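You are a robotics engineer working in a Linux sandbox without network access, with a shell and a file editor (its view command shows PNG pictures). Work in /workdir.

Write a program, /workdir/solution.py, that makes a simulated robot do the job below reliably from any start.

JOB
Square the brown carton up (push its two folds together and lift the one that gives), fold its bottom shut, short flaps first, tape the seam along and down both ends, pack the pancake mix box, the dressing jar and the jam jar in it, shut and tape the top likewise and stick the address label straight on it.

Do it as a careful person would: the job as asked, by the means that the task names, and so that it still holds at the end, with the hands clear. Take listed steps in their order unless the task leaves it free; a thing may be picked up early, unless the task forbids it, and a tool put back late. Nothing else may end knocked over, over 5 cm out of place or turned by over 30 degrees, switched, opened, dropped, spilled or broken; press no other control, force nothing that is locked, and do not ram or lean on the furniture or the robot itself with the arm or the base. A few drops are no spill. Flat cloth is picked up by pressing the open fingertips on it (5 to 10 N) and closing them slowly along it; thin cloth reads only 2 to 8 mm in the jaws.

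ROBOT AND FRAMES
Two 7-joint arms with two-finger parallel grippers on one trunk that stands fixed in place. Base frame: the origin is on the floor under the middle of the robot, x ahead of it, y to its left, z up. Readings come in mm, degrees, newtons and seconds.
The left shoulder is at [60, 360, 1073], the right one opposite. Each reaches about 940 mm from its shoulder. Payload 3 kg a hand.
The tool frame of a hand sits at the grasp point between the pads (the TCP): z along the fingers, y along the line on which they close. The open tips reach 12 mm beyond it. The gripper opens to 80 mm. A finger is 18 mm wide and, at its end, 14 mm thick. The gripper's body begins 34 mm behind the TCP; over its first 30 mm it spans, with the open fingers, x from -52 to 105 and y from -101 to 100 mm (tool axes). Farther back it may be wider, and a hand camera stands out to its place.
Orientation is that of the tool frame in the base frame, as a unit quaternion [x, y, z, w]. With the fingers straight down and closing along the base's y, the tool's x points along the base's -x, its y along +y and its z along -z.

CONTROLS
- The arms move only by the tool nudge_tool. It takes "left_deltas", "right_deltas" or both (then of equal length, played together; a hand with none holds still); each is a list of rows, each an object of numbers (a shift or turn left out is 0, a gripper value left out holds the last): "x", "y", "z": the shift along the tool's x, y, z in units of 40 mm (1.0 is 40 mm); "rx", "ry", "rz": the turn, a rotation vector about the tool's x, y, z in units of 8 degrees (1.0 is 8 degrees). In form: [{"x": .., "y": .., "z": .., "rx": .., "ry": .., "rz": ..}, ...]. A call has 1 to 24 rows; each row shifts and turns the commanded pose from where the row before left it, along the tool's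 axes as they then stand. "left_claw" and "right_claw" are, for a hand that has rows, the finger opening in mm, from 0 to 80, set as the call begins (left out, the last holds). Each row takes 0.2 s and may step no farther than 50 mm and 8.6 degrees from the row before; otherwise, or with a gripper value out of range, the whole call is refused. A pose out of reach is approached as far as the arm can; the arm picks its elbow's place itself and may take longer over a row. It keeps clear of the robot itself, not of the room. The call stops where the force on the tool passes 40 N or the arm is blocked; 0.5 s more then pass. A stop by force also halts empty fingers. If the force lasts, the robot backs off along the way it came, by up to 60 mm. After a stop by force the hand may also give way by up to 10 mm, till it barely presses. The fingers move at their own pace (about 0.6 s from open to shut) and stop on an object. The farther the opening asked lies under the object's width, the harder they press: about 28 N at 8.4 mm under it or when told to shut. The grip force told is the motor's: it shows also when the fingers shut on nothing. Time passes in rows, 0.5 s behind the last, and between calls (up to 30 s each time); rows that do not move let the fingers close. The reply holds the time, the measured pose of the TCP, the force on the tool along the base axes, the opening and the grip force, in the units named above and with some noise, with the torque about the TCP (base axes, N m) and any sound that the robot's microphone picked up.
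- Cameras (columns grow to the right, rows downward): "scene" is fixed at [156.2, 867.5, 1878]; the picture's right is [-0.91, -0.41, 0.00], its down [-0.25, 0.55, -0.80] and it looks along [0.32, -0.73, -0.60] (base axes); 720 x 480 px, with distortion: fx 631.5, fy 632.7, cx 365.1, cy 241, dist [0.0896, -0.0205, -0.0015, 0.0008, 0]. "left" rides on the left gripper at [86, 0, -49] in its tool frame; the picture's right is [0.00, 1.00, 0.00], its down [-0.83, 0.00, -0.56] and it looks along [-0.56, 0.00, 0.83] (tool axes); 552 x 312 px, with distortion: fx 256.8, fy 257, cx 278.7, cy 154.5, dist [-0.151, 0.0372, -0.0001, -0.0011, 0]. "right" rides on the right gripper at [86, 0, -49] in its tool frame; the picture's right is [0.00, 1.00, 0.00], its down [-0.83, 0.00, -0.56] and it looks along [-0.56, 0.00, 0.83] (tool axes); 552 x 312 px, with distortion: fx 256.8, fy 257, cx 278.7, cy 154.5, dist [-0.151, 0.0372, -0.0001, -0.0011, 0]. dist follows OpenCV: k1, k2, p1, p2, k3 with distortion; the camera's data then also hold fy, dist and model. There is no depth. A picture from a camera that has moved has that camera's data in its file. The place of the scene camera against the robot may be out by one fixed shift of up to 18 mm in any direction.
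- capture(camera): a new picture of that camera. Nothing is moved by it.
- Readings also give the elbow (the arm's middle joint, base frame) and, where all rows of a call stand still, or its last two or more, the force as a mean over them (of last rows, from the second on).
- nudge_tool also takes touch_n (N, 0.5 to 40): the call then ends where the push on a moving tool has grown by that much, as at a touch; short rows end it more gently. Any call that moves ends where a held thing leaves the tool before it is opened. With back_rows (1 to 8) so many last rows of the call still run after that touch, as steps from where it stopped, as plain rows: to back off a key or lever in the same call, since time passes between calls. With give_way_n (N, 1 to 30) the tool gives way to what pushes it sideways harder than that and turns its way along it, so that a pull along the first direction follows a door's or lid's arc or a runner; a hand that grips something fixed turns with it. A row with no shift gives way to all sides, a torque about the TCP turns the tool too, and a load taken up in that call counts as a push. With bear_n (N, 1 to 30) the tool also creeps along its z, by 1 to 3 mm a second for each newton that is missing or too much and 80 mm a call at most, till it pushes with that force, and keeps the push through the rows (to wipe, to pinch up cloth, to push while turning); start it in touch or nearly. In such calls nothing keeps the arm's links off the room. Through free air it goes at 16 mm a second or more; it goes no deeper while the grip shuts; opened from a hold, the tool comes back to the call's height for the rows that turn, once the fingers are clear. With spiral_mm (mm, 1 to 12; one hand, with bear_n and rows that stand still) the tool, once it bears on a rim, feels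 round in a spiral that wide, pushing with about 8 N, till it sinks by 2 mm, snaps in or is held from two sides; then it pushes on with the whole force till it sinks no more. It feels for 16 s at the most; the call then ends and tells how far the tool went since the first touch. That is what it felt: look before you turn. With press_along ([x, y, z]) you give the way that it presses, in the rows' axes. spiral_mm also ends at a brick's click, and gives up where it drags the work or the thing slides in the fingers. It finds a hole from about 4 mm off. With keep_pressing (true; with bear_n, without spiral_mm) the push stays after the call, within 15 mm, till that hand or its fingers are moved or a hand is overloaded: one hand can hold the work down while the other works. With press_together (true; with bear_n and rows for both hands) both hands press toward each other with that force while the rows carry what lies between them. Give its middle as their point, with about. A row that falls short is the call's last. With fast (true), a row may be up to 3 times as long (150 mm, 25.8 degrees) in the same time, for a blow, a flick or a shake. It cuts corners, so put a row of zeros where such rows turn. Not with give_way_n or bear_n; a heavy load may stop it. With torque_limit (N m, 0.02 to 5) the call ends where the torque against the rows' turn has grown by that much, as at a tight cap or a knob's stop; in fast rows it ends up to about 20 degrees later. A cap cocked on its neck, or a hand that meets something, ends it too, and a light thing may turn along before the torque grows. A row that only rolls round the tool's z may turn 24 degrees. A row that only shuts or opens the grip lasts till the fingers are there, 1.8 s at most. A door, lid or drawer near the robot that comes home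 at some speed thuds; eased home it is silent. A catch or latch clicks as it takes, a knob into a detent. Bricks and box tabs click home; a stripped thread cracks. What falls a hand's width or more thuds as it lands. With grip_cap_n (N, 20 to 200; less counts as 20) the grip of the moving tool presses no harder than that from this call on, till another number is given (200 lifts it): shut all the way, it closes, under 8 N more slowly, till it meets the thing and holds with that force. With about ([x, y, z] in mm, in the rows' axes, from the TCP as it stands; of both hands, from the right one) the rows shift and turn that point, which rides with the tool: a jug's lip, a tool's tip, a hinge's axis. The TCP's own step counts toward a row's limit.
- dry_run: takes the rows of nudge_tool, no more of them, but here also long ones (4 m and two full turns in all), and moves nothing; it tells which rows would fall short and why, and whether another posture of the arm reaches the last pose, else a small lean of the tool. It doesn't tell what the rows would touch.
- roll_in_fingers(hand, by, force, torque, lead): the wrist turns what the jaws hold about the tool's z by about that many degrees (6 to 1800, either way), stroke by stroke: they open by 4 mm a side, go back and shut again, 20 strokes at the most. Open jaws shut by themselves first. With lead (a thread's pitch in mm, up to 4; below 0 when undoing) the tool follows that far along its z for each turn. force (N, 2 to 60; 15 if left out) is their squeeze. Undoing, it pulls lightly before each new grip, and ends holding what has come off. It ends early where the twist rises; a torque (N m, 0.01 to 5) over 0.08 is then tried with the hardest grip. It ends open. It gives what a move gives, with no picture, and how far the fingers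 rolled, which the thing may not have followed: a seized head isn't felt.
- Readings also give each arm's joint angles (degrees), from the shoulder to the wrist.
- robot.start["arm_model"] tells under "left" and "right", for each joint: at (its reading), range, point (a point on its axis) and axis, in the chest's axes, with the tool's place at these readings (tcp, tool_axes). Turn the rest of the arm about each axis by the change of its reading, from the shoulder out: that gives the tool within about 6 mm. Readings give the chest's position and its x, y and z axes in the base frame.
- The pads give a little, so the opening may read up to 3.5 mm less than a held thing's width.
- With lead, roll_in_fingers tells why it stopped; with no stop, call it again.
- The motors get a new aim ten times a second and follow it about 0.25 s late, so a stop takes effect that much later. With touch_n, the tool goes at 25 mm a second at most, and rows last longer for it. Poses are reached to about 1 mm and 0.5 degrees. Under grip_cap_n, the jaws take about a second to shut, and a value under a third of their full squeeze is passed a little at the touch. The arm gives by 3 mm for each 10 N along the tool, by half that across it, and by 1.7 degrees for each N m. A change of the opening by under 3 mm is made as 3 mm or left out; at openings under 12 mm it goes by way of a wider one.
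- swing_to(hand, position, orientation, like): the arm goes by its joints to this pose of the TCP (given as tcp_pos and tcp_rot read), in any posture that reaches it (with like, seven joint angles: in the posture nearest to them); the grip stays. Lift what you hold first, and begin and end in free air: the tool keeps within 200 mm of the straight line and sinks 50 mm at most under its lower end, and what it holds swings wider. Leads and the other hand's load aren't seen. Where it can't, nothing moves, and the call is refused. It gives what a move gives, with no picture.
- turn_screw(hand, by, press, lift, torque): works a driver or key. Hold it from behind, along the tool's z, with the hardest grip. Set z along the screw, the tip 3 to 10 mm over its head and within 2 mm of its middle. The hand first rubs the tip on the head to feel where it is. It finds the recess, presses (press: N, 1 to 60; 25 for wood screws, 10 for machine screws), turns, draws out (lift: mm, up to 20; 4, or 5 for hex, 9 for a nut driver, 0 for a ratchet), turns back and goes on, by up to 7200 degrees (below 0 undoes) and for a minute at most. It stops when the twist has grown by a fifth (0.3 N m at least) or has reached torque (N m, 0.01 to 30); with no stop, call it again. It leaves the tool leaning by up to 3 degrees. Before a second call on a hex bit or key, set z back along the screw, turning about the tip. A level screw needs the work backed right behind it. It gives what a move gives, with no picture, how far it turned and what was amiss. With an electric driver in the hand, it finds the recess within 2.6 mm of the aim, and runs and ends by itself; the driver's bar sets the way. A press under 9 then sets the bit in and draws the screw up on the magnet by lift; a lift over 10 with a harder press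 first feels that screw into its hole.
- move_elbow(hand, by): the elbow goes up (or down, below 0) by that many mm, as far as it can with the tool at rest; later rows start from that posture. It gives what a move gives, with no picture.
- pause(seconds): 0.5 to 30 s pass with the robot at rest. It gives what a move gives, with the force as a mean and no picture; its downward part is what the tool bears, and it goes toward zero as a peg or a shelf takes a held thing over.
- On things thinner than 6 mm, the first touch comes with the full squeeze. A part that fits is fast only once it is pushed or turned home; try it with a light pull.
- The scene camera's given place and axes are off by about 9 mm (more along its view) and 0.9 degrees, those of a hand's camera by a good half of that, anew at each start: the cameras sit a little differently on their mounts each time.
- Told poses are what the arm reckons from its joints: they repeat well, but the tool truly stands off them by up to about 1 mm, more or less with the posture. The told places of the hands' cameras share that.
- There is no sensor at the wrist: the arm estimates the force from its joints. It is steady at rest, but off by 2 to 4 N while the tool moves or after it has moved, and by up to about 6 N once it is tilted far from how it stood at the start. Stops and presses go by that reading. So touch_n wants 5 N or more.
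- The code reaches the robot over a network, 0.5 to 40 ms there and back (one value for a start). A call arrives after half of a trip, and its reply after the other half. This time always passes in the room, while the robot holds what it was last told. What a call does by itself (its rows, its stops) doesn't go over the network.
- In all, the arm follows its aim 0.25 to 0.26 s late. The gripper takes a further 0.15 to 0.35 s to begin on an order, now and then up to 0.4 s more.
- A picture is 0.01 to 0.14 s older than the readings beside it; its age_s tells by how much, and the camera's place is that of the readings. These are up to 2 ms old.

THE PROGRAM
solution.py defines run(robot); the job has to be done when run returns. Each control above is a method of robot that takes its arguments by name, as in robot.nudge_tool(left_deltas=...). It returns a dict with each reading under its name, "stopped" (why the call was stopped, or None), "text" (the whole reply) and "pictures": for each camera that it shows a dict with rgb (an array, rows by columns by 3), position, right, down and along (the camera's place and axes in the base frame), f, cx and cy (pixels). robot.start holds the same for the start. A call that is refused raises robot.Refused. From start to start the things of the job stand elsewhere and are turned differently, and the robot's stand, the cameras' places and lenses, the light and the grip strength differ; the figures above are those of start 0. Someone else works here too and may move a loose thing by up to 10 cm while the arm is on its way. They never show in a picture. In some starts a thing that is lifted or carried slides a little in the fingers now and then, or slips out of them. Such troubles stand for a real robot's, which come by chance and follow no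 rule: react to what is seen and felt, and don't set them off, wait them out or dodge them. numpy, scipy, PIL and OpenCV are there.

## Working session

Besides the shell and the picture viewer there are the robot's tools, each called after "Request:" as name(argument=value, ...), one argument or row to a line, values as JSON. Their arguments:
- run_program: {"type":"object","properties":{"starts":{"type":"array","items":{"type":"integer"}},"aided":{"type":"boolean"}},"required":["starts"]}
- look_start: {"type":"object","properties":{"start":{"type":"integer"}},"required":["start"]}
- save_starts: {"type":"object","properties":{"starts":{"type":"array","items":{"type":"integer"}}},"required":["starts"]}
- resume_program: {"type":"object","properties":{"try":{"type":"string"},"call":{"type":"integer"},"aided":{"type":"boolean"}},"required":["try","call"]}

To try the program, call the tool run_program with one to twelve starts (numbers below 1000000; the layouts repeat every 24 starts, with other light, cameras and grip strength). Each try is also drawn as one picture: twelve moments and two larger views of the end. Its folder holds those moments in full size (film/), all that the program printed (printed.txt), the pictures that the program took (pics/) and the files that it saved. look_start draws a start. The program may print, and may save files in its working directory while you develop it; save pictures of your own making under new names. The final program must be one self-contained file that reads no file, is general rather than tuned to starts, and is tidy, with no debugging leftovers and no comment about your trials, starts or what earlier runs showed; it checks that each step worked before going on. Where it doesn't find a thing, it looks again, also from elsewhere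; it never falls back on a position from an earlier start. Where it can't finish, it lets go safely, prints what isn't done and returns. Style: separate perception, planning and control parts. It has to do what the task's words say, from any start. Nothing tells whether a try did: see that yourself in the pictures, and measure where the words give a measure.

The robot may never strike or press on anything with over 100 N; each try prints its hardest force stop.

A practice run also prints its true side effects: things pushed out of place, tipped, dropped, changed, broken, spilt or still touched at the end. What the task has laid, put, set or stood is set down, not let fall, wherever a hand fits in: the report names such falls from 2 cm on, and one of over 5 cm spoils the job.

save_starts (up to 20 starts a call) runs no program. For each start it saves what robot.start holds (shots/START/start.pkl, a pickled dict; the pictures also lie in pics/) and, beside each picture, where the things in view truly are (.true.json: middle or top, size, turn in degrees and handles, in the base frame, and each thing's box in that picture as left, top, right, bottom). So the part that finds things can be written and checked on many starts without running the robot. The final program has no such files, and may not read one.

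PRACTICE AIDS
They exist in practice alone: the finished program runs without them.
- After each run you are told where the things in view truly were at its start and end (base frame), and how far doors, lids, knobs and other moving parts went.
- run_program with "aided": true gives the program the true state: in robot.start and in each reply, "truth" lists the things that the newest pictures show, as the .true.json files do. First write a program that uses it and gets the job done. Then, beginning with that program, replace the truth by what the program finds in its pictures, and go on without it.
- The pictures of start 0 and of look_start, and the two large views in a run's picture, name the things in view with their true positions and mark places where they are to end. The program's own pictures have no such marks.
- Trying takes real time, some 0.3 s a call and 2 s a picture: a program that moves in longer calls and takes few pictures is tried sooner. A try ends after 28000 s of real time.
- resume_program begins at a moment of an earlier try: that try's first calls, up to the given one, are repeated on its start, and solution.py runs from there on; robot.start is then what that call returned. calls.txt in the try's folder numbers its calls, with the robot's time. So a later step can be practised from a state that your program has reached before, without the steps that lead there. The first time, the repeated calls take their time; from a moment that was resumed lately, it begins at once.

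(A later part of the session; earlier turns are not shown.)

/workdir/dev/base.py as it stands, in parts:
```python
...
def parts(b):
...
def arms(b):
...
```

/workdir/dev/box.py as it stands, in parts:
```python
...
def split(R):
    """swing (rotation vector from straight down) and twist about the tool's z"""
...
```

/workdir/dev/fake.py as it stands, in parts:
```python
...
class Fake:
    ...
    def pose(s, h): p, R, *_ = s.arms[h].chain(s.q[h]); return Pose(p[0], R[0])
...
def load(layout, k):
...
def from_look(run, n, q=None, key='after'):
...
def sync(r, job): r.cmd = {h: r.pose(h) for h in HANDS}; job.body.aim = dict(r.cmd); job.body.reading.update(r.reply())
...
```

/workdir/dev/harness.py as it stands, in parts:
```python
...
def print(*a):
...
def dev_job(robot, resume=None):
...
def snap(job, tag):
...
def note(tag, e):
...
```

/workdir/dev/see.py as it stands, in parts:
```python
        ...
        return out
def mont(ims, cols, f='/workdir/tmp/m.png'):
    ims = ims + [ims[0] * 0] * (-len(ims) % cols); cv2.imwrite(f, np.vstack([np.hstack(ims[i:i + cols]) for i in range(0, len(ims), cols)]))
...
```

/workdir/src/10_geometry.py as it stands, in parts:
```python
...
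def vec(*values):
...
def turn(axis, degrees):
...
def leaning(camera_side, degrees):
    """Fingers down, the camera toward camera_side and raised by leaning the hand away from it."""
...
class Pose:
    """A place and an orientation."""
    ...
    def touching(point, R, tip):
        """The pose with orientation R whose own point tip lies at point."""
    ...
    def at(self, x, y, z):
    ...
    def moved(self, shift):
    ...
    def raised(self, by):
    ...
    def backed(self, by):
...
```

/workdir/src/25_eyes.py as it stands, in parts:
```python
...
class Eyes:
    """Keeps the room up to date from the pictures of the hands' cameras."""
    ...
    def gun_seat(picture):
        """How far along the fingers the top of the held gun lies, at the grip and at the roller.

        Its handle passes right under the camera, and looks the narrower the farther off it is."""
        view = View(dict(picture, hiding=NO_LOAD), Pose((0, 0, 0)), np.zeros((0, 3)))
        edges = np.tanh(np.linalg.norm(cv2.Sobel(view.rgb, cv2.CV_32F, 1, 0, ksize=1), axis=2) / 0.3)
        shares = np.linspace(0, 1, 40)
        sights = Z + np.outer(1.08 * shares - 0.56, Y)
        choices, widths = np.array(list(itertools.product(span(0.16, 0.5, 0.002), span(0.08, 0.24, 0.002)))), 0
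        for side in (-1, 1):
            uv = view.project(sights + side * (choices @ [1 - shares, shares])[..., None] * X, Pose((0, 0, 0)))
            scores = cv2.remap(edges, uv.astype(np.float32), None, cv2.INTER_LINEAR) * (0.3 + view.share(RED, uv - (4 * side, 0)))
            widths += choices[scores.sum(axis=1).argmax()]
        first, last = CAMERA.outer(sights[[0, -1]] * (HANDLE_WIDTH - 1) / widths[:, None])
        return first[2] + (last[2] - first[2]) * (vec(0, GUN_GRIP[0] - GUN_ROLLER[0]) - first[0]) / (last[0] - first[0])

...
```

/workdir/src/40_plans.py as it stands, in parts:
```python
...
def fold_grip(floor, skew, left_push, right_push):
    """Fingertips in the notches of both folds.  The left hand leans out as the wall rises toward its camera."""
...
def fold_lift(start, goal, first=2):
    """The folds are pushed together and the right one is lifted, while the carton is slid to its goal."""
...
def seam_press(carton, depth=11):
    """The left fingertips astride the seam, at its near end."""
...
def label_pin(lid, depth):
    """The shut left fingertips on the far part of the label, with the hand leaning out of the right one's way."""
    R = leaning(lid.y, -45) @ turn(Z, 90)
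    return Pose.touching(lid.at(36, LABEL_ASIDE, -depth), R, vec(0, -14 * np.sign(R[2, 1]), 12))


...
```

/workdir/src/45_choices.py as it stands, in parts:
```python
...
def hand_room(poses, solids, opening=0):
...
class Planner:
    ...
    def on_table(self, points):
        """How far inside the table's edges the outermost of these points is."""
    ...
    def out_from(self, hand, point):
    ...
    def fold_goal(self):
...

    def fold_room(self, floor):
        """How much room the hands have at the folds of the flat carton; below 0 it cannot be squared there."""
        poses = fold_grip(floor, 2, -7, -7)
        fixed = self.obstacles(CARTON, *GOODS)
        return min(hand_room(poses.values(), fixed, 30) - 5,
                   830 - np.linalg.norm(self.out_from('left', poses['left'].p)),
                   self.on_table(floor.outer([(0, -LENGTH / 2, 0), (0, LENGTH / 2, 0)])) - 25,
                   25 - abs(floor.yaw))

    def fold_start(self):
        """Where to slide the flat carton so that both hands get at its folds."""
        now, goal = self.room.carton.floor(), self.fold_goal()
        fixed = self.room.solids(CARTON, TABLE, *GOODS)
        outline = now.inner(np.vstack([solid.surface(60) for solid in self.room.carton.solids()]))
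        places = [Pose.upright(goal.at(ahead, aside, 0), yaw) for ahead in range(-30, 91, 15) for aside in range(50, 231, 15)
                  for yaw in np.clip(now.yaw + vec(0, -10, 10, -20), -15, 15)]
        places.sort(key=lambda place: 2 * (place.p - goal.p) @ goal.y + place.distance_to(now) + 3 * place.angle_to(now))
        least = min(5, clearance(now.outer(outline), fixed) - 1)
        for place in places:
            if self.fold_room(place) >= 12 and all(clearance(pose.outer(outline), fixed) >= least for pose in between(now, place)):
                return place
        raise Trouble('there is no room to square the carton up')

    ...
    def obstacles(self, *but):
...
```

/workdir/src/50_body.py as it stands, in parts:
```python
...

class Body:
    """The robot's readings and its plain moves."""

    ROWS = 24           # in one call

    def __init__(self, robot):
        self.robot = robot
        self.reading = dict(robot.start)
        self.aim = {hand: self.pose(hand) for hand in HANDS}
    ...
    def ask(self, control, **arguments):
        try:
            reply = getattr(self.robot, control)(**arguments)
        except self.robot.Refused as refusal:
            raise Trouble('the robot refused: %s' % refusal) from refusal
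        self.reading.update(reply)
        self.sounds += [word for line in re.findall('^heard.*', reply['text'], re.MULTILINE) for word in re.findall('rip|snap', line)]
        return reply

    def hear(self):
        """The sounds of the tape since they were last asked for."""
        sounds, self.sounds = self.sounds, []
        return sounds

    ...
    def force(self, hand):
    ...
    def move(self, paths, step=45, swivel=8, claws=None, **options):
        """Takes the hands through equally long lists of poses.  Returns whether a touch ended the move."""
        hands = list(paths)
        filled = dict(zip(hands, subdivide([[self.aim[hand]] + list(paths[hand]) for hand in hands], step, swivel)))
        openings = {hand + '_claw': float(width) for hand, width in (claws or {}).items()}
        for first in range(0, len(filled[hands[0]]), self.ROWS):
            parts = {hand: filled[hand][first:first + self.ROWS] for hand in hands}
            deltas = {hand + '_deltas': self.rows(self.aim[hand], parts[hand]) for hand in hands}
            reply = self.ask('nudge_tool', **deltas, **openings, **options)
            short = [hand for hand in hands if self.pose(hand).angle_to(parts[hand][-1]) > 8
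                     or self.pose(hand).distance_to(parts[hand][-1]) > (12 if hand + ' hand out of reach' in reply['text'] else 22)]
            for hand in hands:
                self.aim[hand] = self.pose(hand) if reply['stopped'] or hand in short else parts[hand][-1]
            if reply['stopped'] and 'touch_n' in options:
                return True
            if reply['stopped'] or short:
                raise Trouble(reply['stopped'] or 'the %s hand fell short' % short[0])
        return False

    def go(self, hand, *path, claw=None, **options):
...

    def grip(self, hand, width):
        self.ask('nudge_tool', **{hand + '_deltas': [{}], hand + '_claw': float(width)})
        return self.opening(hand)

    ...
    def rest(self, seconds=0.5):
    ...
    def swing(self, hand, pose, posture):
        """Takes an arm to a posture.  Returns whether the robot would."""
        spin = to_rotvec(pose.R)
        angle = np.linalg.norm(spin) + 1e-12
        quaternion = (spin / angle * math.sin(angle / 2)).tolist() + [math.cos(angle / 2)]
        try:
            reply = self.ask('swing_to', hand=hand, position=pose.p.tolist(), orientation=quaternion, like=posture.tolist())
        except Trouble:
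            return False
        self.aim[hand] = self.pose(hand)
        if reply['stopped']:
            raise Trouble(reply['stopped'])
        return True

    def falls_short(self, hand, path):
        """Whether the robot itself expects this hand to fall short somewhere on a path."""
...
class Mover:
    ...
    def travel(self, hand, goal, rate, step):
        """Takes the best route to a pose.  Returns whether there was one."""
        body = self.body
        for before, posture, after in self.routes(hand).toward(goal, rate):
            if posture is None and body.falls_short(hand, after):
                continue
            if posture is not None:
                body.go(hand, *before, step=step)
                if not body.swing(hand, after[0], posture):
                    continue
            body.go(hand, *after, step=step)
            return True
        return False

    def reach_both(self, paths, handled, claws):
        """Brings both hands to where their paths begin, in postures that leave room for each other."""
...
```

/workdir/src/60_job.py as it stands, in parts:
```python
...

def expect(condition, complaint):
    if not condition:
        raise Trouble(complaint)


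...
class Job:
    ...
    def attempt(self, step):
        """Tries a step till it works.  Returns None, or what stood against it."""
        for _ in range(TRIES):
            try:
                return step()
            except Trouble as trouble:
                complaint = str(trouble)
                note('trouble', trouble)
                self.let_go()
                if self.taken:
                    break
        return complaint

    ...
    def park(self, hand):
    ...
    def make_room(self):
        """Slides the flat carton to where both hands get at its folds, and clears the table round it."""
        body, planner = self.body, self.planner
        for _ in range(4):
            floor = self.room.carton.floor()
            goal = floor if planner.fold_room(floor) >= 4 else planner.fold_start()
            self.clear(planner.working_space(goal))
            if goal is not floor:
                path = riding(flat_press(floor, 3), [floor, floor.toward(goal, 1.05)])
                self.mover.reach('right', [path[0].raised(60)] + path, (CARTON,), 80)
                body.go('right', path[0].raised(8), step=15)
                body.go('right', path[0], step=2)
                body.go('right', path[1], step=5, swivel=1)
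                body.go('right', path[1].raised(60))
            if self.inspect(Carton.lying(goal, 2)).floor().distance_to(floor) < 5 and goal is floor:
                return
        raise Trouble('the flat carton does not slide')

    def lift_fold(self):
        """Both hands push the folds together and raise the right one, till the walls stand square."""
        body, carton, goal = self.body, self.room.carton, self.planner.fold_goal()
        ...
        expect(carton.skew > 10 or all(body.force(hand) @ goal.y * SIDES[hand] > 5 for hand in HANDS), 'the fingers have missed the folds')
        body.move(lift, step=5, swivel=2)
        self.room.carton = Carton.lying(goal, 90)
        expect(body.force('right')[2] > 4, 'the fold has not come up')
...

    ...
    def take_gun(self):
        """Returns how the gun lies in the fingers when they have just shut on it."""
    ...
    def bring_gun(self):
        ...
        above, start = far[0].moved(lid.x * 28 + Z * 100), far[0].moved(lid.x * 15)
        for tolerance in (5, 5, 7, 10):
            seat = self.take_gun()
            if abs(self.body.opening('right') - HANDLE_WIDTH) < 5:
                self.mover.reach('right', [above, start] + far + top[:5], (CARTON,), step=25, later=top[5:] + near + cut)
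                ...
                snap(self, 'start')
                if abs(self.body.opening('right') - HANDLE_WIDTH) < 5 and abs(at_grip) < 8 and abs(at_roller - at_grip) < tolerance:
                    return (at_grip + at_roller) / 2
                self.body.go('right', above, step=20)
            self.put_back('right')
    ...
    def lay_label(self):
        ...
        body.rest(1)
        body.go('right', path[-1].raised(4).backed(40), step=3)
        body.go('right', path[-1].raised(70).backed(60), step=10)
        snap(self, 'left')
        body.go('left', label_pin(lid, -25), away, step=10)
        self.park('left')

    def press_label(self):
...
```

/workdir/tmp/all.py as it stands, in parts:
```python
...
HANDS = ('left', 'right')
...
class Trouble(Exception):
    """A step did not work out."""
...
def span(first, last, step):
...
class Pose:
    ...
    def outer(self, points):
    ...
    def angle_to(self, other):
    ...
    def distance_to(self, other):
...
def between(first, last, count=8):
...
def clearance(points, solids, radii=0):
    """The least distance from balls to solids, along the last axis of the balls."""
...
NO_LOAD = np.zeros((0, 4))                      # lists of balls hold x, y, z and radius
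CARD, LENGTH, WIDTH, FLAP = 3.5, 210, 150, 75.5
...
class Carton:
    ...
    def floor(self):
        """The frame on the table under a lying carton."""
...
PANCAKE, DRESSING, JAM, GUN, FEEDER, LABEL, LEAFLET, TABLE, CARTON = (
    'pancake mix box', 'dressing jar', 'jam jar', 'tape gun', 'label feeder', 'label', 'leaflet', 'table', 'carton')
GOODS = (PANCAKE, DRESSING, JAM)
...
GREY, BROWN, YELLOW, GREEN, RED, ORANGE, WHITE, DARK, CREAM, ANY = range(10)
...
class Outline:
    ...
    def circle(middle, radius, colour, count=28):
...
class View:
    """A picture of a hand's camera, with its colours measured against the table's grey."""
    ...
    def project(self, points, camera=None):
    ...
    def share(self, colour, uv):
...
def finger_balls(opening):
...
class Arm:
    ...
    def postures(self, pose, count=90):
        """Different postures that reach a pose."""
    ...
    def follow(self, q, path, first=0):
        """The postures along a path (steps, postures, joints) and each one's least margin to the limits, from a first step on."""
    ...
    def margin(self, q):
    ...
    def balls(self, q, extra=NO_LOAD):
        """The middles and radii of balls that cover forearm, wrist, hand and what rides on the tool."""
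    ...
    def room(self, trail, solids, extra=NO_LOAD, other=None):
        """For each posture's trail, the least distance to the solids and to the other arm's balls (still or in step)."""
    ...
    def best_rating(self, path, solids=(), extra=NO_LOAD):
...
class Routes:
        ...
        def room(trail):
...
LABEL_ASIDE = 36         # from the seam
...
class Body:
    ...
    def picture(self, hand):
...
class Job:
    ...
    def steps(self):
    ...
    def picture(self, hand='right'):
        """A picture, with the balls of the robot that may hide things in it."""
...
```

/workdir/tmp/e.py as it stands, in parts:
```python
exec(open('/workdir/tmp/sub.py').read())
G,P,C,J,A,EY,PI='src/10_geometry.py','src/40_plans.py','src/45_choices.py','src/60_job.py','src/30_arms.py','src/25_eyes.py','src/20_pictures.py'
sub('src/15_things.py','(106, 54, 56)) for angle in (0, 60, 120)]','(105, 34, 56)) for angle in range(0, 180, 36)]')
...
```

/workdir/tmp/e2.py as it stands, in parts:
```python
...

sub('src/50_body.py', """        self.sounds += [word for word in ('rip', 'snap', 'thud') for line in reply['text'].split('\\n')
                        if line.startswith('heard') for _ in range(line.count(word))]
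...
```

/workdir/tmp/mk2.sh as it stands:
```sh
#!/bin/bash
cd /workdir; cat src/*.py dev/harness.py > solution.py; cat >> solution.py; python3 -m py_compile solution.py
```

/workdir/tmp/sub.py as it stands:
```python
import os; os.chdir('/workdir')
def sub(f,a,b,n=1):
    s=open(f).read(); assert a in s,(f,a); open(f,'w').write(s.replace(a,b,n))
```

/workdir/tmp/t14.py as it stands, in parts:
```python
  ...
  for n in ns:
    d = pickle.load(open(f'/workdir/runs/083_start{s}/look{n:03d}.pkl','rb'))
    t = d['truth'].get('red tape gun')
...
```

```bash
cd /workdir; sed -n '/^def leaning/,/^def /p' src/10_geometry.py | head -12; cat > tmp/tl2.py <<'E'
exec(open('/workdir/dev/fake.py').read().split("if __name__")[0])
cases=[]
for s in (1,5,12,15,16,18,19,20,23,7):
    fs = sorted(glob.glob(f'/workdir/runs/083_start{s}/look*.pkl'))
    ds = [(i+1,pickle.load(open(f,'rb'))) for i,f in enumerate(fs[-20:], len(fs)-20)]
    k = [(n,d) for n,d in ds if d['name'] in ('pinned',) or d['kind']=='trouble' and 'left hand fell' in d['name']][-1]
    prev = [n for n,d in ds if d['kind']=='inspect' and n<k[0]][-1]
    r, job = from_look(f'083_start{s}', prev); r.q['right'] = k[1]['q']['right']; sync(r, job)
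    cases.append((s, r, job))
def pin2(lid, depth, az, lean, tw):
    R = leaning(turn(Z, -az) @ lid.y, -lean) @ turn(Z, tw)
    return Pose.touching(lid.at(36, LABEL_ASIDE, -depth), R, vec(0, -14 * np.sign(R[2, 1]), 12))
for az, lean, tw in ((0,45,90),(15,45,90),(15,45,75),(25,45,90),(25,45,65),(0,52,90),(15,52,90),(15,52,75),(25,52,80),(35,45,90)):
    out=[]
    for s, r, job in cases:
        lid = job.room.carton.lid(); L, Rr = r.arms['left'], r.arms['right']
        path=[pin2(lid,-50,az,lean,tw).moved(lid.y*50), pin2(lid,5,az,lean,tw)]
        P = r.pose('right'); tr,_ = Rr.follow(r.q['right'], [P, P.raised(4).backed(40)]); m, rad = Rr.balls(tr[:,0], finger_balls(0))
        other = (m.reshape(1,-1,3), np.tile(rad,len(m)))
        Q = L.postures(path[0]); trail, margin = L.follow(Q, path); room = L.room(trail[-1:], [], NO_LOAD, other)
        sc = np.minimum(margin, room/2); i = sc.argmax() if len(Q) else None
        out.append('%2.0f/%2.0f'%(margin[i], room[i]) if len(Q) else '  -  ')
    print(az, lean, tw, *out)
E
python3 tmp/tl2.py
```

```text
def leaning(camera_side, degrees):
    """Fingers down, the camera toward camera_side and raised by leaning the hand away from it."""
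    side = unit(level(camera_side))
    return axes(side * sin(degrees) - Z * cos(degrees), side * cos(degrees) + Z * sin(degrees))


DOWN = leaning(-X, 0)


class Pose:
    """A place and an orientation."""

0 45 90 36/18 23/19 23/19 22/17 23/16 15/18 33/17 23/17 23/19 33/17
15 45 90 20/17 19/17 10/18 19/16 19/14 10/16 10/16 10/16 19/18 19/15
15 45 75 21/38 25/39 24/39 24/38 20/37 21/39 24/38 20/38 25/40 25/37
25 45 90 16/14 10/14  8/15  5/13 12/11 17/13  6/13 11/13 12/15  9/12
25 45 65  9/42  1/40  3/44 -99/44  2/43 11/45 -99/43 -0/43  1/45  2/41
0 52 90 29/19 28/19 10/20 28/18 29/16 10/18 10/18 10/18 29/20 28/17
15 52 90 16/18 15/18 10/19 11/17 16/15 11/17 11/17 10/17 15/19 15/16
15 52 75 24/42 23/42 23/43 22/41 23/40 25/42 23/41 23/42 23/43 23/41
25 52 80 13/33  5/33  1/33  1/28  8/30 15/32 -0/29  7/32  8/34  3/31
35 45 90 -99/ 5 -99/-3 -99/12 -99/10 -99/-9 -99/ 4 -99/ 9 -99/-8 -99/-6 -99/12
```

```bash
cd /workdir; cat > tmp/e1.py <<'E'
exec(open('/workdir/tmp/sub.py').read())
B,J,C,P,Y_='src/50_body.py','src/60_job.py','src/45_choices.py','src/40_plans.py','src/25_eyes.py'
sub(B,"""re.findall('rip|snap', line)]
        return reply
""","""re.findall('rip|snap', line)]
        if reply['stopped']:
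            self.aim = {hand: self.pose(hand) for hand in HANDS}
            if 'touch_n' not in arguments:
                raise Trouble(reply['stopped'])
        return reply
""")
sub(B,"""            reply = self.ask('nudge_tool', **deltas, **openings, **options)
            short = [hand for hand in hands if self.pose(hand).angle_to(parts[hand][-1]) > 8
                     or self.pose(hand).distance_to(parts[hand][-1]) > (12 if hand + ' hand out of reach' in reply['text'] else 22)]
            for hand in hands:
                self.aim[hand] = self.pose(hand) if reply['stopped'] or hand in short else parts[hand][-1]
            if reply['stopped'] and 'touch_n' in options:
                return True
            if reply['stopped'] or short:
                raise Trouble(reply['stopped'] or 'the %s hand fell short' % short[0])
        return False
""","""            reply = self.ask('nudge_tool', **deltas, **openings, **options)
            if reply['stopped']:
                return True
            short = [hand for hand in hands if self.pose(hand).angle_to(parts[hand][-1]) > 8
                     or self.pose(hand).distance_to(parts[hand][-1]) > (12 if hand + ' hand out of reach' in reply['text'] else 22)]
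            self.aim.update({hand: self.pose(hand) if hand in short else parts[hand][-1] for hand in hands})
            if short:
                raise Trouble('the %s hand fell short' % short[0])
        return False
""")
sub(B,"""    def grip(self, hand, width):""","""    def settle(self, hand):
        \"\"\"Sets a free hand right where it has strayed from its aim, as rows only tell changes.\"\"\"
        aim = self.aim[hand]
        note('drift', (hand, self.pose(hand).p - aim.p, self.pose(hand).angle_to(aim)))
        if self.pose(hand).distance_to(aim) > 1 or self.pose(hand).angle_to(aim) > 0.3:
            self.rest()
            note('drift rested', (hand, self.pose(hand).p - aim.p, self.pose(hand).angle_to(aim)))
            self.aim[hand] = self.pose(hand)
            self.go(hand, aim)

    def grip(self, hand, width):""")
sub(B,"""        try:
            reply = self.ask('swing_to', hand=hand, position=pose.p.tolist(), orientation=quaternion, like=posture.tolist())
        except Trouble:
            return False
        self.aim[hand] = self.pose(hand)
        if reply['stopped']:
            raise Trouble(reply['stopped'])
        return True
""","""        try:
            self.ask('swing_to', hand=hand, position=pose.p.tolist(), orientation=quaternion, like=posture.tolist())
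        except Refusal:
            return False
        self.aim[hand] = self.pose(hand)
        return True
""")
sub(B,"raise Trouble('the robot refused: %s' % refusal) from refusal","raise Refusal('the robot refused: %s' % refusal) from refusal")
sub(B,"""class Body:""","""class Refusal(Trouble):
    \"\"\"The robot would not do what it was asked, and has not moved.\"\"\"


class Body:""")
sub(B,"""            body.go(hand, *after, step=step)
            return True
""","""            body.go(hand, *after, step=step)
            if not len(self.loads[hand]):
                body.settle(hand)
            return True
""")
sub(Y_,"itertools.product(span(0.16, 0.5, 0.002), span(0.08, 0.24, 0.002))","itertools.product(span(0.06, 0.7, 0.003), span(0.03, 0.3, 0.002))")
sub(J,"""        for tolerance in (5, 5, 7, 10):
            seat = self.take_gun()
""","""        for tolerance in (6, 8, 15, 60):
            seat = self.take_gun()
            self.body.go('left', seam_press(self.room.carton), step=2)
""")
sub(J,"""                    return (at_grip + at_roller) / 2
""","""                    return at_grip + np.clip(at_roller - at_grip, -4, 4) / 2
""")
sub(J,"""        body.go('right', path[-1].raised(4).backed(40), step=3)
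        body.go('right', path[-1].raised(70).backed(60), step=10)
        snap(self, 'left')
        body.go('left', label_pin(lid, -25), away, step=10)
        self.park('left')
""","""        body.go('right', path[-1].raised(4).backed(40), step=3)
        snap(self, 'left')
        body.go('left', label_pin(lid, -25), away, step=10)
        self.park('left')
        body.go('right', path[-1].raised(70).backed(60), step=10)
""")
sub(P,"""    R = leaning(lid.y, -45) @ turn(Z, 90)
    return Pose.touching(lid.at(36, LABEL_ASIDE, -depth), R, vec(0, -14 * np.sign(R[2, 1]), 12))
""","""    R = leaning(turn(Z, -15) @ lid.y, -45) @ turn(Z, 75)
    return Pose.touching(lid.at(36, LABEL_ASIDE, -depth), R, -np.sign(R[2]) * (9, 14, 12))
""")
sub(C,"""    def fold_room(self, floor):
        \"\"\"How much room the hands have at the folds of the flat carton; below 0 it cannot be squared there.\"\"\"
        poses = fold_grip(floor, 2, -7, -7)
        fixed = self.obstacles(CARTON, *GOODS)
        return min(hand_room(poses.values(), fixed, 30) - 5,
                   830 - np.linalg.norm(self.out_from('left', poses['left'].p)),
                   self.on_table(floor.outer([(0, -LENGTH / 2, 0), (0, LENGTH / 2, 0)])) - 25,
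                   25 - abs(floor.yaw))
""","""    def foldable(self, floor, spare):
        \"\"\"Whether both hands get at the folds of the flat carton here, with so much to spare.\"\"\"
        poses = fold_grip(floor, 2, -7, -7)
        room = min(hand_room(poses.values(), self.obstacles(CARTON, *GOODS), 30) - 5,
                   830 - np.linalg.norm(self.out_from('left', poses['left'].p)),
                   self.on_table(floor.outer([(0, -LENGTH / 2, 0), (0, LENGTH / 2, 0)])) - 25,
                   25 - abs(floor.yaw))
        return room >= spare and self.arms['left'].best_rating(fold_lift(floor, self.fold_goal())['left'][::3]) > 8 + spare / 2
""")
sub(C,"if self.fold_room(place) >= 12 and all(clearance(pose.outer(outline), fixed) >= least for pose in between(now, place)):","if all(clearance(pose.outer(outline), fixed) >= least for pose in between(now, place)) and self.foldable(place, 12):")
sub(J,"planner.fold_room(floor) >= 4","planner.foldable(floor, 4)")
sub(J,"""        body.move(lift, step=5, swivel=2)
""","""        body.move({hand: path[:7] for hand, path in lift.items()}, step=5, swivel=2)
        note('lift', (body.force('left'), body.force('right')))
        body.move({hand: path[6:] for hand, path in lift.items()}, step=5, swivel=2)
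        note('lifted', (body.force('left'), body.force('right')))
""")
E
python3 tmp/e1.py; grep -n "class Trouble" -A3 src/*.py; cat > tmp/tg.py <<'E'
exec(open('/workdir/dev/see.py').read().split("if __name__")[0])
import glob
for f in sorted(glob.glob('/workdir/runs/083*/look*.pkl')):
    if os.path.getsize(f) > 600000: continue
    d = pickle.load(open(f,'rb'))
    if d['name'] in ('seat','start'):
        v = d['views'][0]; v['rgb']=cv2.imdecode(v['png'],1); s = Eyes.gun_seat(v)
        if d['name']=='seat': s0=s
        else: print(f[14:], s0.round(1), (s-s0).round(1))
E
python3 tmp/tg.py
```

```text
src/10_geometry.py:24:class Trouble(Exception):
src/10_geometry.py-25-    """A step did not work out."""
src/10_geometry.py-26-
src/10_geometry.py-27-Traceback (most recent call last):
  File "/workdir/tmp/tg.py", line 4, in <module>
    if os.path.getsize(f) > 600000: continue
       ^^
NameError: name 'os' is not defined. Did you mean: 'cos'? Or did you forget to import 'os'?
```

```bash
cd /workdir; sed -i 's/^import glob/import glob, os/' tmp/tg.py; python3 tmp/tg.py
```

```text
083_start1/look020.pkl [-11.   -9.6] [-0.  -0.5]
083_start1/look028.pkl [-13.3 -12.2] [-0.1  0.6]
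083_start1/look065.pkl [-11.5 -11.1] [0.3 1. ]
083_start12/look023.pkl [-21.1 -21.3] [-0.3 -0.2]
083_start12/look060.pkl [-19.3 -22.2] [-0.1  0.1]
083_start14/look022.pkl [-11.9 -13.2] [-0.6 -1.5]
083_start14/look030.pkl [-15.4 -11. ] [-2.1 -6.8]
083_start14/look034.pkl [-15.5 -12.4] [-2.2 -6.3]
083_start14/look038.pkl [-15.5 -13.9] [-2.2 -7. ]
083_start14/look042.pkl [-14.6 -10.3] [-2.4 -7.3]
083_start14/look049.pkl [-15.8 -13.7] [-2.1 -6.4]
083_start14/look053.pkl [-16.  -14.7] [-1.3  7.4]
083_start14/look057.pkl [-17.9 -21.9] [-0.1  0.1]
083_start14/look063.pkl [-17.  -16.6] [-0.5 -1.2]
083_start15/look018.pkl [-16.3 -18.7] [-0.2 -0.4]
083_start15/look057.pkl [-14.5 -16. ] [0.1 1. ]
083_start16/look025.pkl [-17.1 -23.9] [1.1 7.2]
083_start16/look066.pkl [-15.7 -16.9] [0. 0.]
083_start18/look028.pkl [-6.5 -7.4] [ 0.3 -0.6]
083_start18/look069.pkl [-11.9 -13.2] [ 0.2 -0.6]
083_start19/look022.pkl [-16.9 -14.7] [-0.3  0.1]
083_start19/look067.pkl [-18.8 -16.9] [0.2 1.7]
083_start20/look023.pkl [ -8.7 -13.7] [0.  0.6]
083_start20/look064.pkl [ -9.3 -15.4] [0. 0.]
083_start23/look021.pkl [-16.7 -14.3] [-2.  -5.7]
083_start23/look067.pkl [-19.7 -22.3] [0.6 2.1]
083_start5/look020.pkl [-7.5 -9.1] [0.  0.6]
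083_start5/look062.pkl [-6.8 -6.8] [-0.4 -2.9]
083_start7/look020.pkl [ -9. -10.] [0.1 1.1]
083_start7/look059.pkl [-12.5 -11.9] [-0.3 -0.5]
```

```bash
cd /workdir; cat > tmp/tg2.py <<'E'
exec(open('/workdir/dev/see.py').read().split("if __name__")[0])
ims=[]
for s,n in ((14,29),(14,30),(16,24),(16,25),(23,20),(23,21)):
    d = pickle.load(open(f'/workdir/runs/083_start{s}/look{n:03d}.pkl','rb')); picture = d['views'][0]; picture['rgb']=cv2.imdecode(picture['png'],1)
    view = View(dict(picture, hiding=NO_LOAD), Pose((0, 0, 0)), np.zeros((0, 3))); im = picture['rgb'].copy()
    edges = np.tanh(np.linalg.norm(cv2.Sobel(view.rgb, cv2.CV_32F, 1, 0, ksize=1), axis=2) / 0.3)
    shares = np.linspace(0, 1, 40); sights = Z + np.outer(1.08 * shares - 0.56, Y)
    choices = np.array(list(itertools.product(span(0.06, 0.7, 0.003), span(0.03, 0.3, 0.002))))
    for side in (-1, 1):
        uv = view.project(sights + side * (choices @ [1 - shares, shares])[..., None] * X, Pose((0, 0, 0)))
        scores = cv2.remap(edges, uv.astype(np.float32), None, cv2.INTER_LINEAR) * (0.3 + view.share(RED, uv - (4 * side, 0)))
        for u in uv[scores.sum(axis=1).argmax()][::2]: cv2.circle(im, tuple(int(round(x)) for x in u), 1, (0,255,0), -1)
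    ims.append(cv2.resize(im[:,200:470], None, fx=2.2, fy=2.2))
cv2.imwrite('/workdir/tmp/m.png', np.vstack([np.hstack(ims[0::2]), np.hstack(ims[1::2])])[:,:,::-1])
E
python3 tmp/tg2.py; grep -h -E " (start|near) " runs/082_start{2,8}/log.txt runs/078*/log.txt| sed 's/array//g' | cut -c1-130 | awk '{print}' | head -24
```

```text
   30 t680 near [ 0.3  0.3 22.4] [-4.3 -0.7 -3.5] 22.0 rips 20 snaps 0 (([-42.8,  17.9,   2.5]), 90)
   69 t1489 near [ 0.8  0.5 15.4] [-4.4  1.8 -1.3] 22.0 rips 0 snaps 0 (([-43. ,  16.9,   2. ]), 89)
   19 t532 near [ 2.7 -1.8 19.7] [-9.7  1.5 -4.3] 21.8 rips 6 snaps 1 (([-42.3,  17.5,   5. ]), 89)
   27 t732 near [ 4.6 -0.3 19.5] [-13.4   1.6  -4.5] 21.8 rips 16 snaps 0 (([-41.1,  17.6,   0.5]), 90)
   35 t935 near [ 4.4  0.7 23.8] [-12.6   0.1  -4.1] 21.8 rips 15 snaps 0 (([-41.7,  17.7,   1.5]), 90)
   26 t550 near [-1.1 -0.7 19.5] [-8.2  0.2 -0.6] 22.0 rips 18 snaps 0 (([-41.5,  17. ,   1.2]), 90)
   23 t511 near [ 3.8  0.7 18.2] [-7.8  0.2 -4.8] 21.8 rips 13 snaps 1 (([-37.4,  16.5,   5.1]), 90)
   31 t681 near [ 6.5 -0.2 20.3] [-8.1  1.7 -4. ] 21.8 rips 17 snaps 0 (([-39.8,  17.2,  -0. ]), 90)
   78 t1512 near [ 0.   3.9 24.7] [-6.1  0.4 -3.2] 21.8 rips 20 snaps 2 (([-40.6,  16.9,   1.1]), 90)
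   32 t609 near [ 4.2  1.6 20.2] [-6.2 -1.2 -0.7] 21.9 rips 16 snaps 0 (([-42.1,  17.4,   2.1]), 90)
   86 t1494 near [ 4.3 -0.1 20.3] [-11.6  -3.6   1. ] 21.9 rips 18 snaps 2 (([-42.8,  17.8,   1.3]), 90)
   24 t542 near [ 1.4 -1.6 14.7] [-7.7 -1.7 -3. ] 21.9 rips 17 snaps 0 (([-41.1,  17.5,   2.6]), 90)
   93 t1573 near [ 0.7 -0.4 18.5] [-9.5 -4.5 -1.8] 21.9 rips 19 snaps 2 (([-42.8,  16.9,  -0.6]), 90)
   25 t548 near [ 0.4  1.4 20. ] [-6.1  2.5 -3.9] 22.0 rips 16 snaps 0 (([-41.8,  17.8,   3.1]), 90)
   71 t1348 near [ 0.7  2.1 23.8] [-11.7   1.4  -2.6] 24.2 rips 17 snaps 1 (([-41.9,  23. ,   2.1]), 90)
   22 t517 near [ 1.4 -1.2 14.9] [-7.   1.6 -5.4] 21.8 rips 16 snaps 0 (([-41.1,  17.7,   1.9]), 90)
   32 t651 near [-1.7  0.3 23.5] [-6.1 -2.1 -4.7] 21.8 rips 7 snaps 1 (([-44.8,  17.4,   9.4]), 90)
   27 t563 near [ 3.2 -1.2 25.2] [-8.8  0.5 -2.9] 21.9 rips 17 snaps 0 (([-42.3,  17.6,   0.9]), 90)
   24 t554 near [-1.1 -0.2 19.5] [-4.1 -0.7 -4.3] 21.9 rips 16 snaps 0 (([-43.4,  17.1,   3.6]), 90)
```

View /workdir/tmp/m.png

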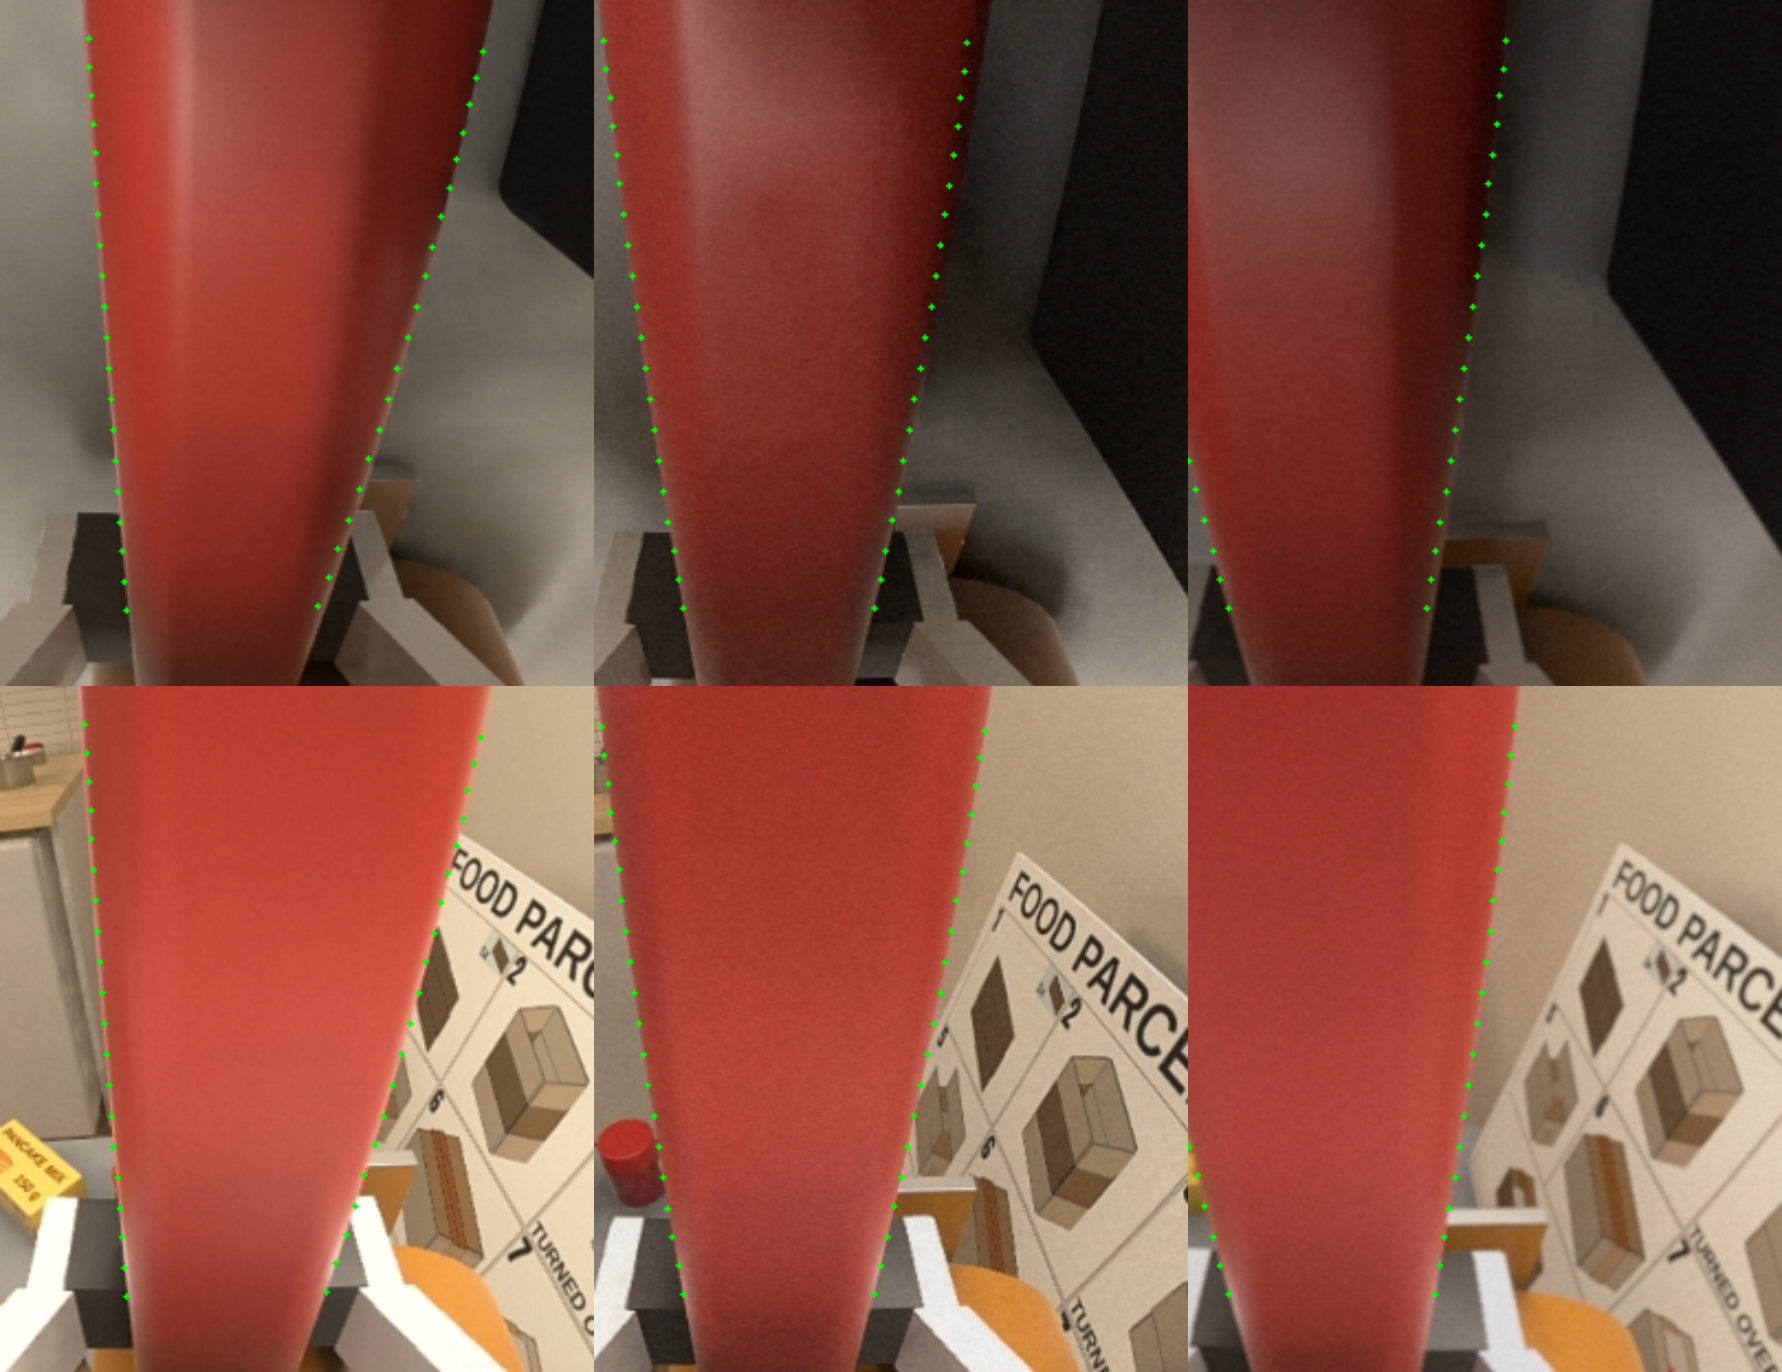

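```bash
cd /workdir; sed -n '/^class View/,/^def /p' src/20_pictures.py | head -90; cat > tmp/e2.py <<'E'
exec(open('/workdir/tmp/sub.py').read())
Y_='src/25_eyes.py'
sub(Y_,"""        edges = np.tanh(np.linalg.norm(cv2.Sobel(view.rgb, cv2.CV_32F, 1, 0, ksize=1), axis=2) / 0.3)
""","""        red, green, _ = cv2.split(cv2.GaussianBlur(picture['rgb'].astype(np.float32), (0, 0), 1))
        reddening = cv2.Sobel((red - green) / (red + green + 10), cv2.CV_32F, 1, 0, ksize=1)
""")
sub(Y_,"""            scores = cv2.remap(edges, uv.astype(np.float32), None, cv2.INTER_LINEAR) * (0.3 + view.share(RED, uv - (4 * side, 0)))
""","""            scores = np.tanh(-8 * side * cv2.remap(reddening, uv.astype(np.float32), None, cv2.INTER_LINEAR))
""")
E
python3 tmp/e2.py; python3 tmp/tg.py
```

```text
class View:
    """A picture of a hand's camera, with its colours measured against the table's grey."""

    def __init__(self, picture, mount, table_points):
        left, _, right = np.linalg.svd(np.column_stack([picture[axis] for axis in ('right', 'down', 'along')]))
        self.told = Pose(picture['position'], left @ right)
        self.camera = self.told @ mount
        self.focus, self.middle = vec(picture['f'], picture['fy']), vec(picture['cx'], picture['cy'])
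        self.lens = picture['dist']
        self.rgb = cv2.GaussianBlur(picture['rgb'].astype(np.float32), (0, 0), 0.7)
        self.clear = self.mask(picture['hiding'])
        self.rgb /= self.table_colour(table_points)
        hue, saturation, brightness = cv2.split(cv2.cvtColor(self.rgb, cv2.COLOR_RGB2HSV))
        self.shares = np.ones((len(COLOURS), *hue.shape), np.float32) * self.clear
        for colour, limits in COLOURS.items():
            for values, limit in zip((wrap(hue), saturation, brightness), limits):
                self.shares[colour] *= np.interp(values, limit, (0, 1, 1, 0)) if limit else 1

    def project(self, points, camera=None):
        local = (camera or self.camera).inner(points)
        flat = np.clip(local[..., :2] / np.maximum(local[..., 2:], 1), -3, 3)
        x, y, (k1, k2, p1, p2, k3) = flat[..., 0], flat[..., 1], self.lens
        r = x * x + y * y
        radial = 1 + r * (k1 + r * (k2 + r * k3))
        bent = np.stack([x * radial + 2 * p1 * x * y + p2 * (r + 2 * x * x), y * radial + p1 * (r + 2 * y * y) + 2 * p2 * x * y], -1)
        return bent * self.focus + self.middle

    def scale(self, points):
        """Pixels to the mm."""
        return self.focus[0] / np.maximum((points - self.camera.p) @ self.camera.z, 40)

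    def mask(self, balls):
        """1 where the picture is not hidden by these balls."""
        clear = np.zeros(self.rgb.shape[:2], np.float32)
        clear[3:-3, 3:-3] = 1
        for ball in balls[self.camera.inner(balls[:, :3])[:, 2] > balls[:, 3]]:
            rim = Pose(ball[:3], axes(ball[:3] - self.camera.p, self.camera.y)).outer(Outline.circle(0 * Z, ball[3] + 2, ANY).points)
            cv2.fillPoly(clear, [self.project(rim).astype(np.int32)], 0)
        return clear

    def pixel(self, uv):
        return (np.clip(uv[..., 1] + 0.5, 0, self.rgb.shape[0] - 1).astype(int),
                np.clip(uv[..., 0] + 0.5, 0, self.rgb.shape[1] - 1).astype(int))

    def share(self, colour, uv):
        return self.shares[(colour, *self.pixel(uv))]

    def table_colour(self, points):
        """The table is the coolest of the light surfaces at these points."""
        pixels = self.pixel(self.project(points))
        colours = self.rgb[pixels][self.clear[pixels] > 0] + 1
        if len(colours) < 30:
            colours = self.rgb[self.clear > 0][::50] + 1
        colours = colours[colours[:, 1] > 0.6 * np.percentile(colours[:, 1], 75)]
        coolness = colours[:, 2] / colours[:, 0]
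        return np.median(colours[coolness >= np.percentile(coolness, 95) - 0.06], axis=0)

    def shows(self, points, solids):
        """Which points are in the picture and not behind a solid."""
        shown = self.share(ANY, self.project(points)) > 0
        for solid in solids:
            start = solid.pose.inner(points)
            sight = solid.pose.inner(self.camera.p) - start + 1e-9
            cuts = np.array([(side * (solid.half - 0.6) - start) / sight for side in (-1, 1)])
            enters, leaves = cuts.min(axis=0).max(axis=1), cuts.max(axis=0).min(axis=1)
            shown &= (enters > leaves) | (leaves < 0) | (enters > 1)
        return shown

    def weights(self, points):
        """Edges that fall together in the picture share one weight."""
        uv = self.project(points).astype(np.float32)
        return 1 / np.exp(-np.square(uv[:, None] - uv).sum(axis=-1) / 50).sum(axis=1)

    def trace(self, points, along, inward):
        """Where edge points lie in the picture, and the ways out of their faces there."""
        uv = self.project(points)
        direction = self.project(points + along) - uv
        normal = direction[..., ::-1] * (1, -1) / (np.linalg.norm(direction, axis=-1, keepdims=True) + 1e-9)
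        return uv, normal * np.where((normal * (self.project(points + inward) - uv)).sum(axis=-1, keepdims=True) > 0, -1, 1)

    def evidence(self, points, along, inward, colours, slack):
        """How much each edge point has its colour within and another one without, slack mm from it."""
        uv, normal = self.trace(points, along, inward)
        across = normal * np.maximum(1.6, slack * self.scale(points))[..., None]
        within, without = self.rgb[self.pixel(uv - across)], self.rgb[self.pixel(uv + across)]
        contrast = np.abs(within - without).sum(axis=-1) / (within + without + 0.2).sum(axis=-1)
        return self.share(colours, uv - across) * self.share(ANY, uv + across) * np.tanh(contrast / 0.1)

    def unevenness(self, points):
        """How much the colours at some points of one face differ."""
083_start1/look020.pkl [-7.8  0.4] [-0.6 -2. ]
083_start1/look028.pkl [-10.4  -2.3] [-1.4 -3.7]
083_start1/look065.pkl [-8.4 -0.7] [-0.6 -2. ]
083_start12/look023.pkl [-20.4 -19.4] [-0.3 -0.2]
083_start12/look060.pkl [-18. -18.] [-0.5 -1.7]
083_start14/look022.pkl [-8.5 -1.6] [-0.6 -1. ]
083_start14/look030.pkl [-14.   -6.8] [-0.8 -2.5]
083_start14/look034.pkl [-14.2  -8.6] [-0.9 -1.6]
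083_start14/look038.pkl [-13.9  -8.6] [-0.4 -0.8]
083_start14/look042.pkl [-12.7  -3.8] [-1.1 -3.5]
083_start14/look049.pkl [-13.6  -6. ] [-1.3 -4.3]
083_start14/look053.pkl [-13.6  -6. ] [-1.3  6.6]
083_start14/look057.pkl [-14.6 -12.2] [-0.6 -0.8]
083_start14/look063.pkl [-13.5  -5.1] [-1.  -2.9]
083_start15/look018.pkl [-13.4  -8.7] [-1.7 -5.4]
083_start15/look057.pkl [-11.8  -7. ] [-1.1 -3.3]
083_start16/look025.pkl [-15.  -13.6] [0.6 2.3]
083_start16/look066.pkl [-14.9 -14.7] [-0.2 -0.4]
083_start18/look028.pkl [-2.6  3.6] [ -3.3 -11.7]
083_start18/look069.pkl [-8.6 -3.1] [-2.6 -9.2]
083_start19/look022.pkl [-16.7 -14.3] [1.6 6.3]
083_start19/look067.pkl [-18.1 -15. ] [0.5 2.5]
083_start20/look023.pkl [ -8. -12.] [1.5 6.3]
083_start20/look064.pkl [ -9.  -14.9] [1.1 4.6]
083_start23/look021.pkl [-15.9 -11.8] [-2.2 -6.6]
083_start23/look067.pkl [-17.  -13.2] [-1.9 -6.6]
083_start5/look020.pkl [-3.7  3.8] [-1.  -2.3]
083_start5/look062.pkl [-3.3  3.4] [-1.4 -4. ]
083_start7/look020.pkl [-8.  -6.8] [-1.3 -3.8]
083_start7/look059.pkl [-11.3  -8. ] [0.  0.5]
```

```bash
cd /workdir; cat > tmp/e3.py <<'E'
exec(open('/workdir/tmp/sub.py').read())
Y_='src/25_eyes.py'; J='src/60_job.py'
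sub(Y_,"""        red, green, _ = cv2.split(cv2.GaussianBlur(picture['rgb'].astype(np.float32), (0, 0), 1))
        reddening = cv2.Sobel((red - green) / (red + green + 10), cv2.CV_32F, 1, 0, ksize=1)
""","""        edges = np.tanh(np.linalg.norm(cv2.Sobel(view.rgb, cv2.CV_32F, 1, 0, ksize=1), axis=2) / 0.3)
""")
sub(Y_,"""            scores = np.tanh(-8 * side * cv2.remap(reddening, uv.astype(np.float32), None, cv2.INTER_LINEAR))
""","""            scores = cv2.remap(edges, uv.astype(np.float32), None, cv2.INTER_LINEAR) * (0.3 + view.share(RED, uv - (4 * side, 0)))
""")
sub(J,"for tolerance in (6, 8, 15, 60):","for tolerance in (9, 12, 20, 60):")
sub(J,"return at_grip + np.clip(at_roller - at_grip, -4, 4) / 2","return at_grip if abs(at_grip) > 2.5 else 0")
sub(J,"""            except Trouble as trouble:
                complaint = str(trouble)
                note('trouble', trouble)
""","""            except Exception as trouble:
                complaint = str(trouble)
                note('trouble', trouble)
""")
E
python3 tmp/e3.py; sed -i "s/^def expect(condition, complaint):\$/def expect(condition, complaint):/" dev/fake.py; (OMP_NUM_THREADS=1 python3 dev/fake.py 21 -q > tmp/a.txt &  OMP_NUM_THREADS=1 python3 dev/fake.py 4 6 13 > tmp/b.txt; wait); cat tmp/a.txt tmp/b.txt
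```

```text
21:1 square_up t 162 n 84 cpu 13 swings 3 gap  86 (6, 7) (11, 4) (-1, 'table') (22, 'jam j') 
21:3 close     t 470 n221 cpu 14 swings 2 gap   6 (27, 4) (2, 2) (112, 'panca') (3, 'tape ') 
21:11 label     t1194 n567 cpu  3 swings 1 gap  19 (24, 2) (9, 5) (80, 'table') (33, 'label') 
21 end 1194 567 p j G5/5(120,-56,l41,0s) G5/5(120,56,l41,0s) d p* d* j* G5/5(120,-56,l41,0s) G5/5(120,56,l41,0s)
4:0 survey    t  24 n 15 cpu  1 swings 0 gap 200 (27, 4) (14, 4) (164, 'table') (203, 'leafl') 
4:1 square_up TROUBLE there is no room to square the carton up [('square_up', 2241), ('make_room', 2201), ('fold_start', 1530)]
4 end 24 15
6:0 survey    t  24 n 15 cpu  1 swings 0 gap 205 (27, 4) (17, 4) (169, 'table') (190, 'leafl') 
6:1 square_up TROUBLE there is no room to square the carton up [('square_up', 2241), ('make_room', 2201), ('fold_start', 1530)]
6 end 24 15
13:0 survey    t  24 n 15 cpu  1 swings 0 gap 137 (27, 4) (33, 4) (166, 'table') (172, 'leafl') 
13:1 square_up TROUBLE there is no room to square the carton up [('square_up', 2241), ('make_room', 2201), ('fold_start', 1530)]
13 end 24 15
```

```bash
cd /workdir; tmp/mk2.sh <<'E'
def run(robot):
    job = dev_job(robot); steps(job, 0, 1)
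E
```

```text
(no output)
```

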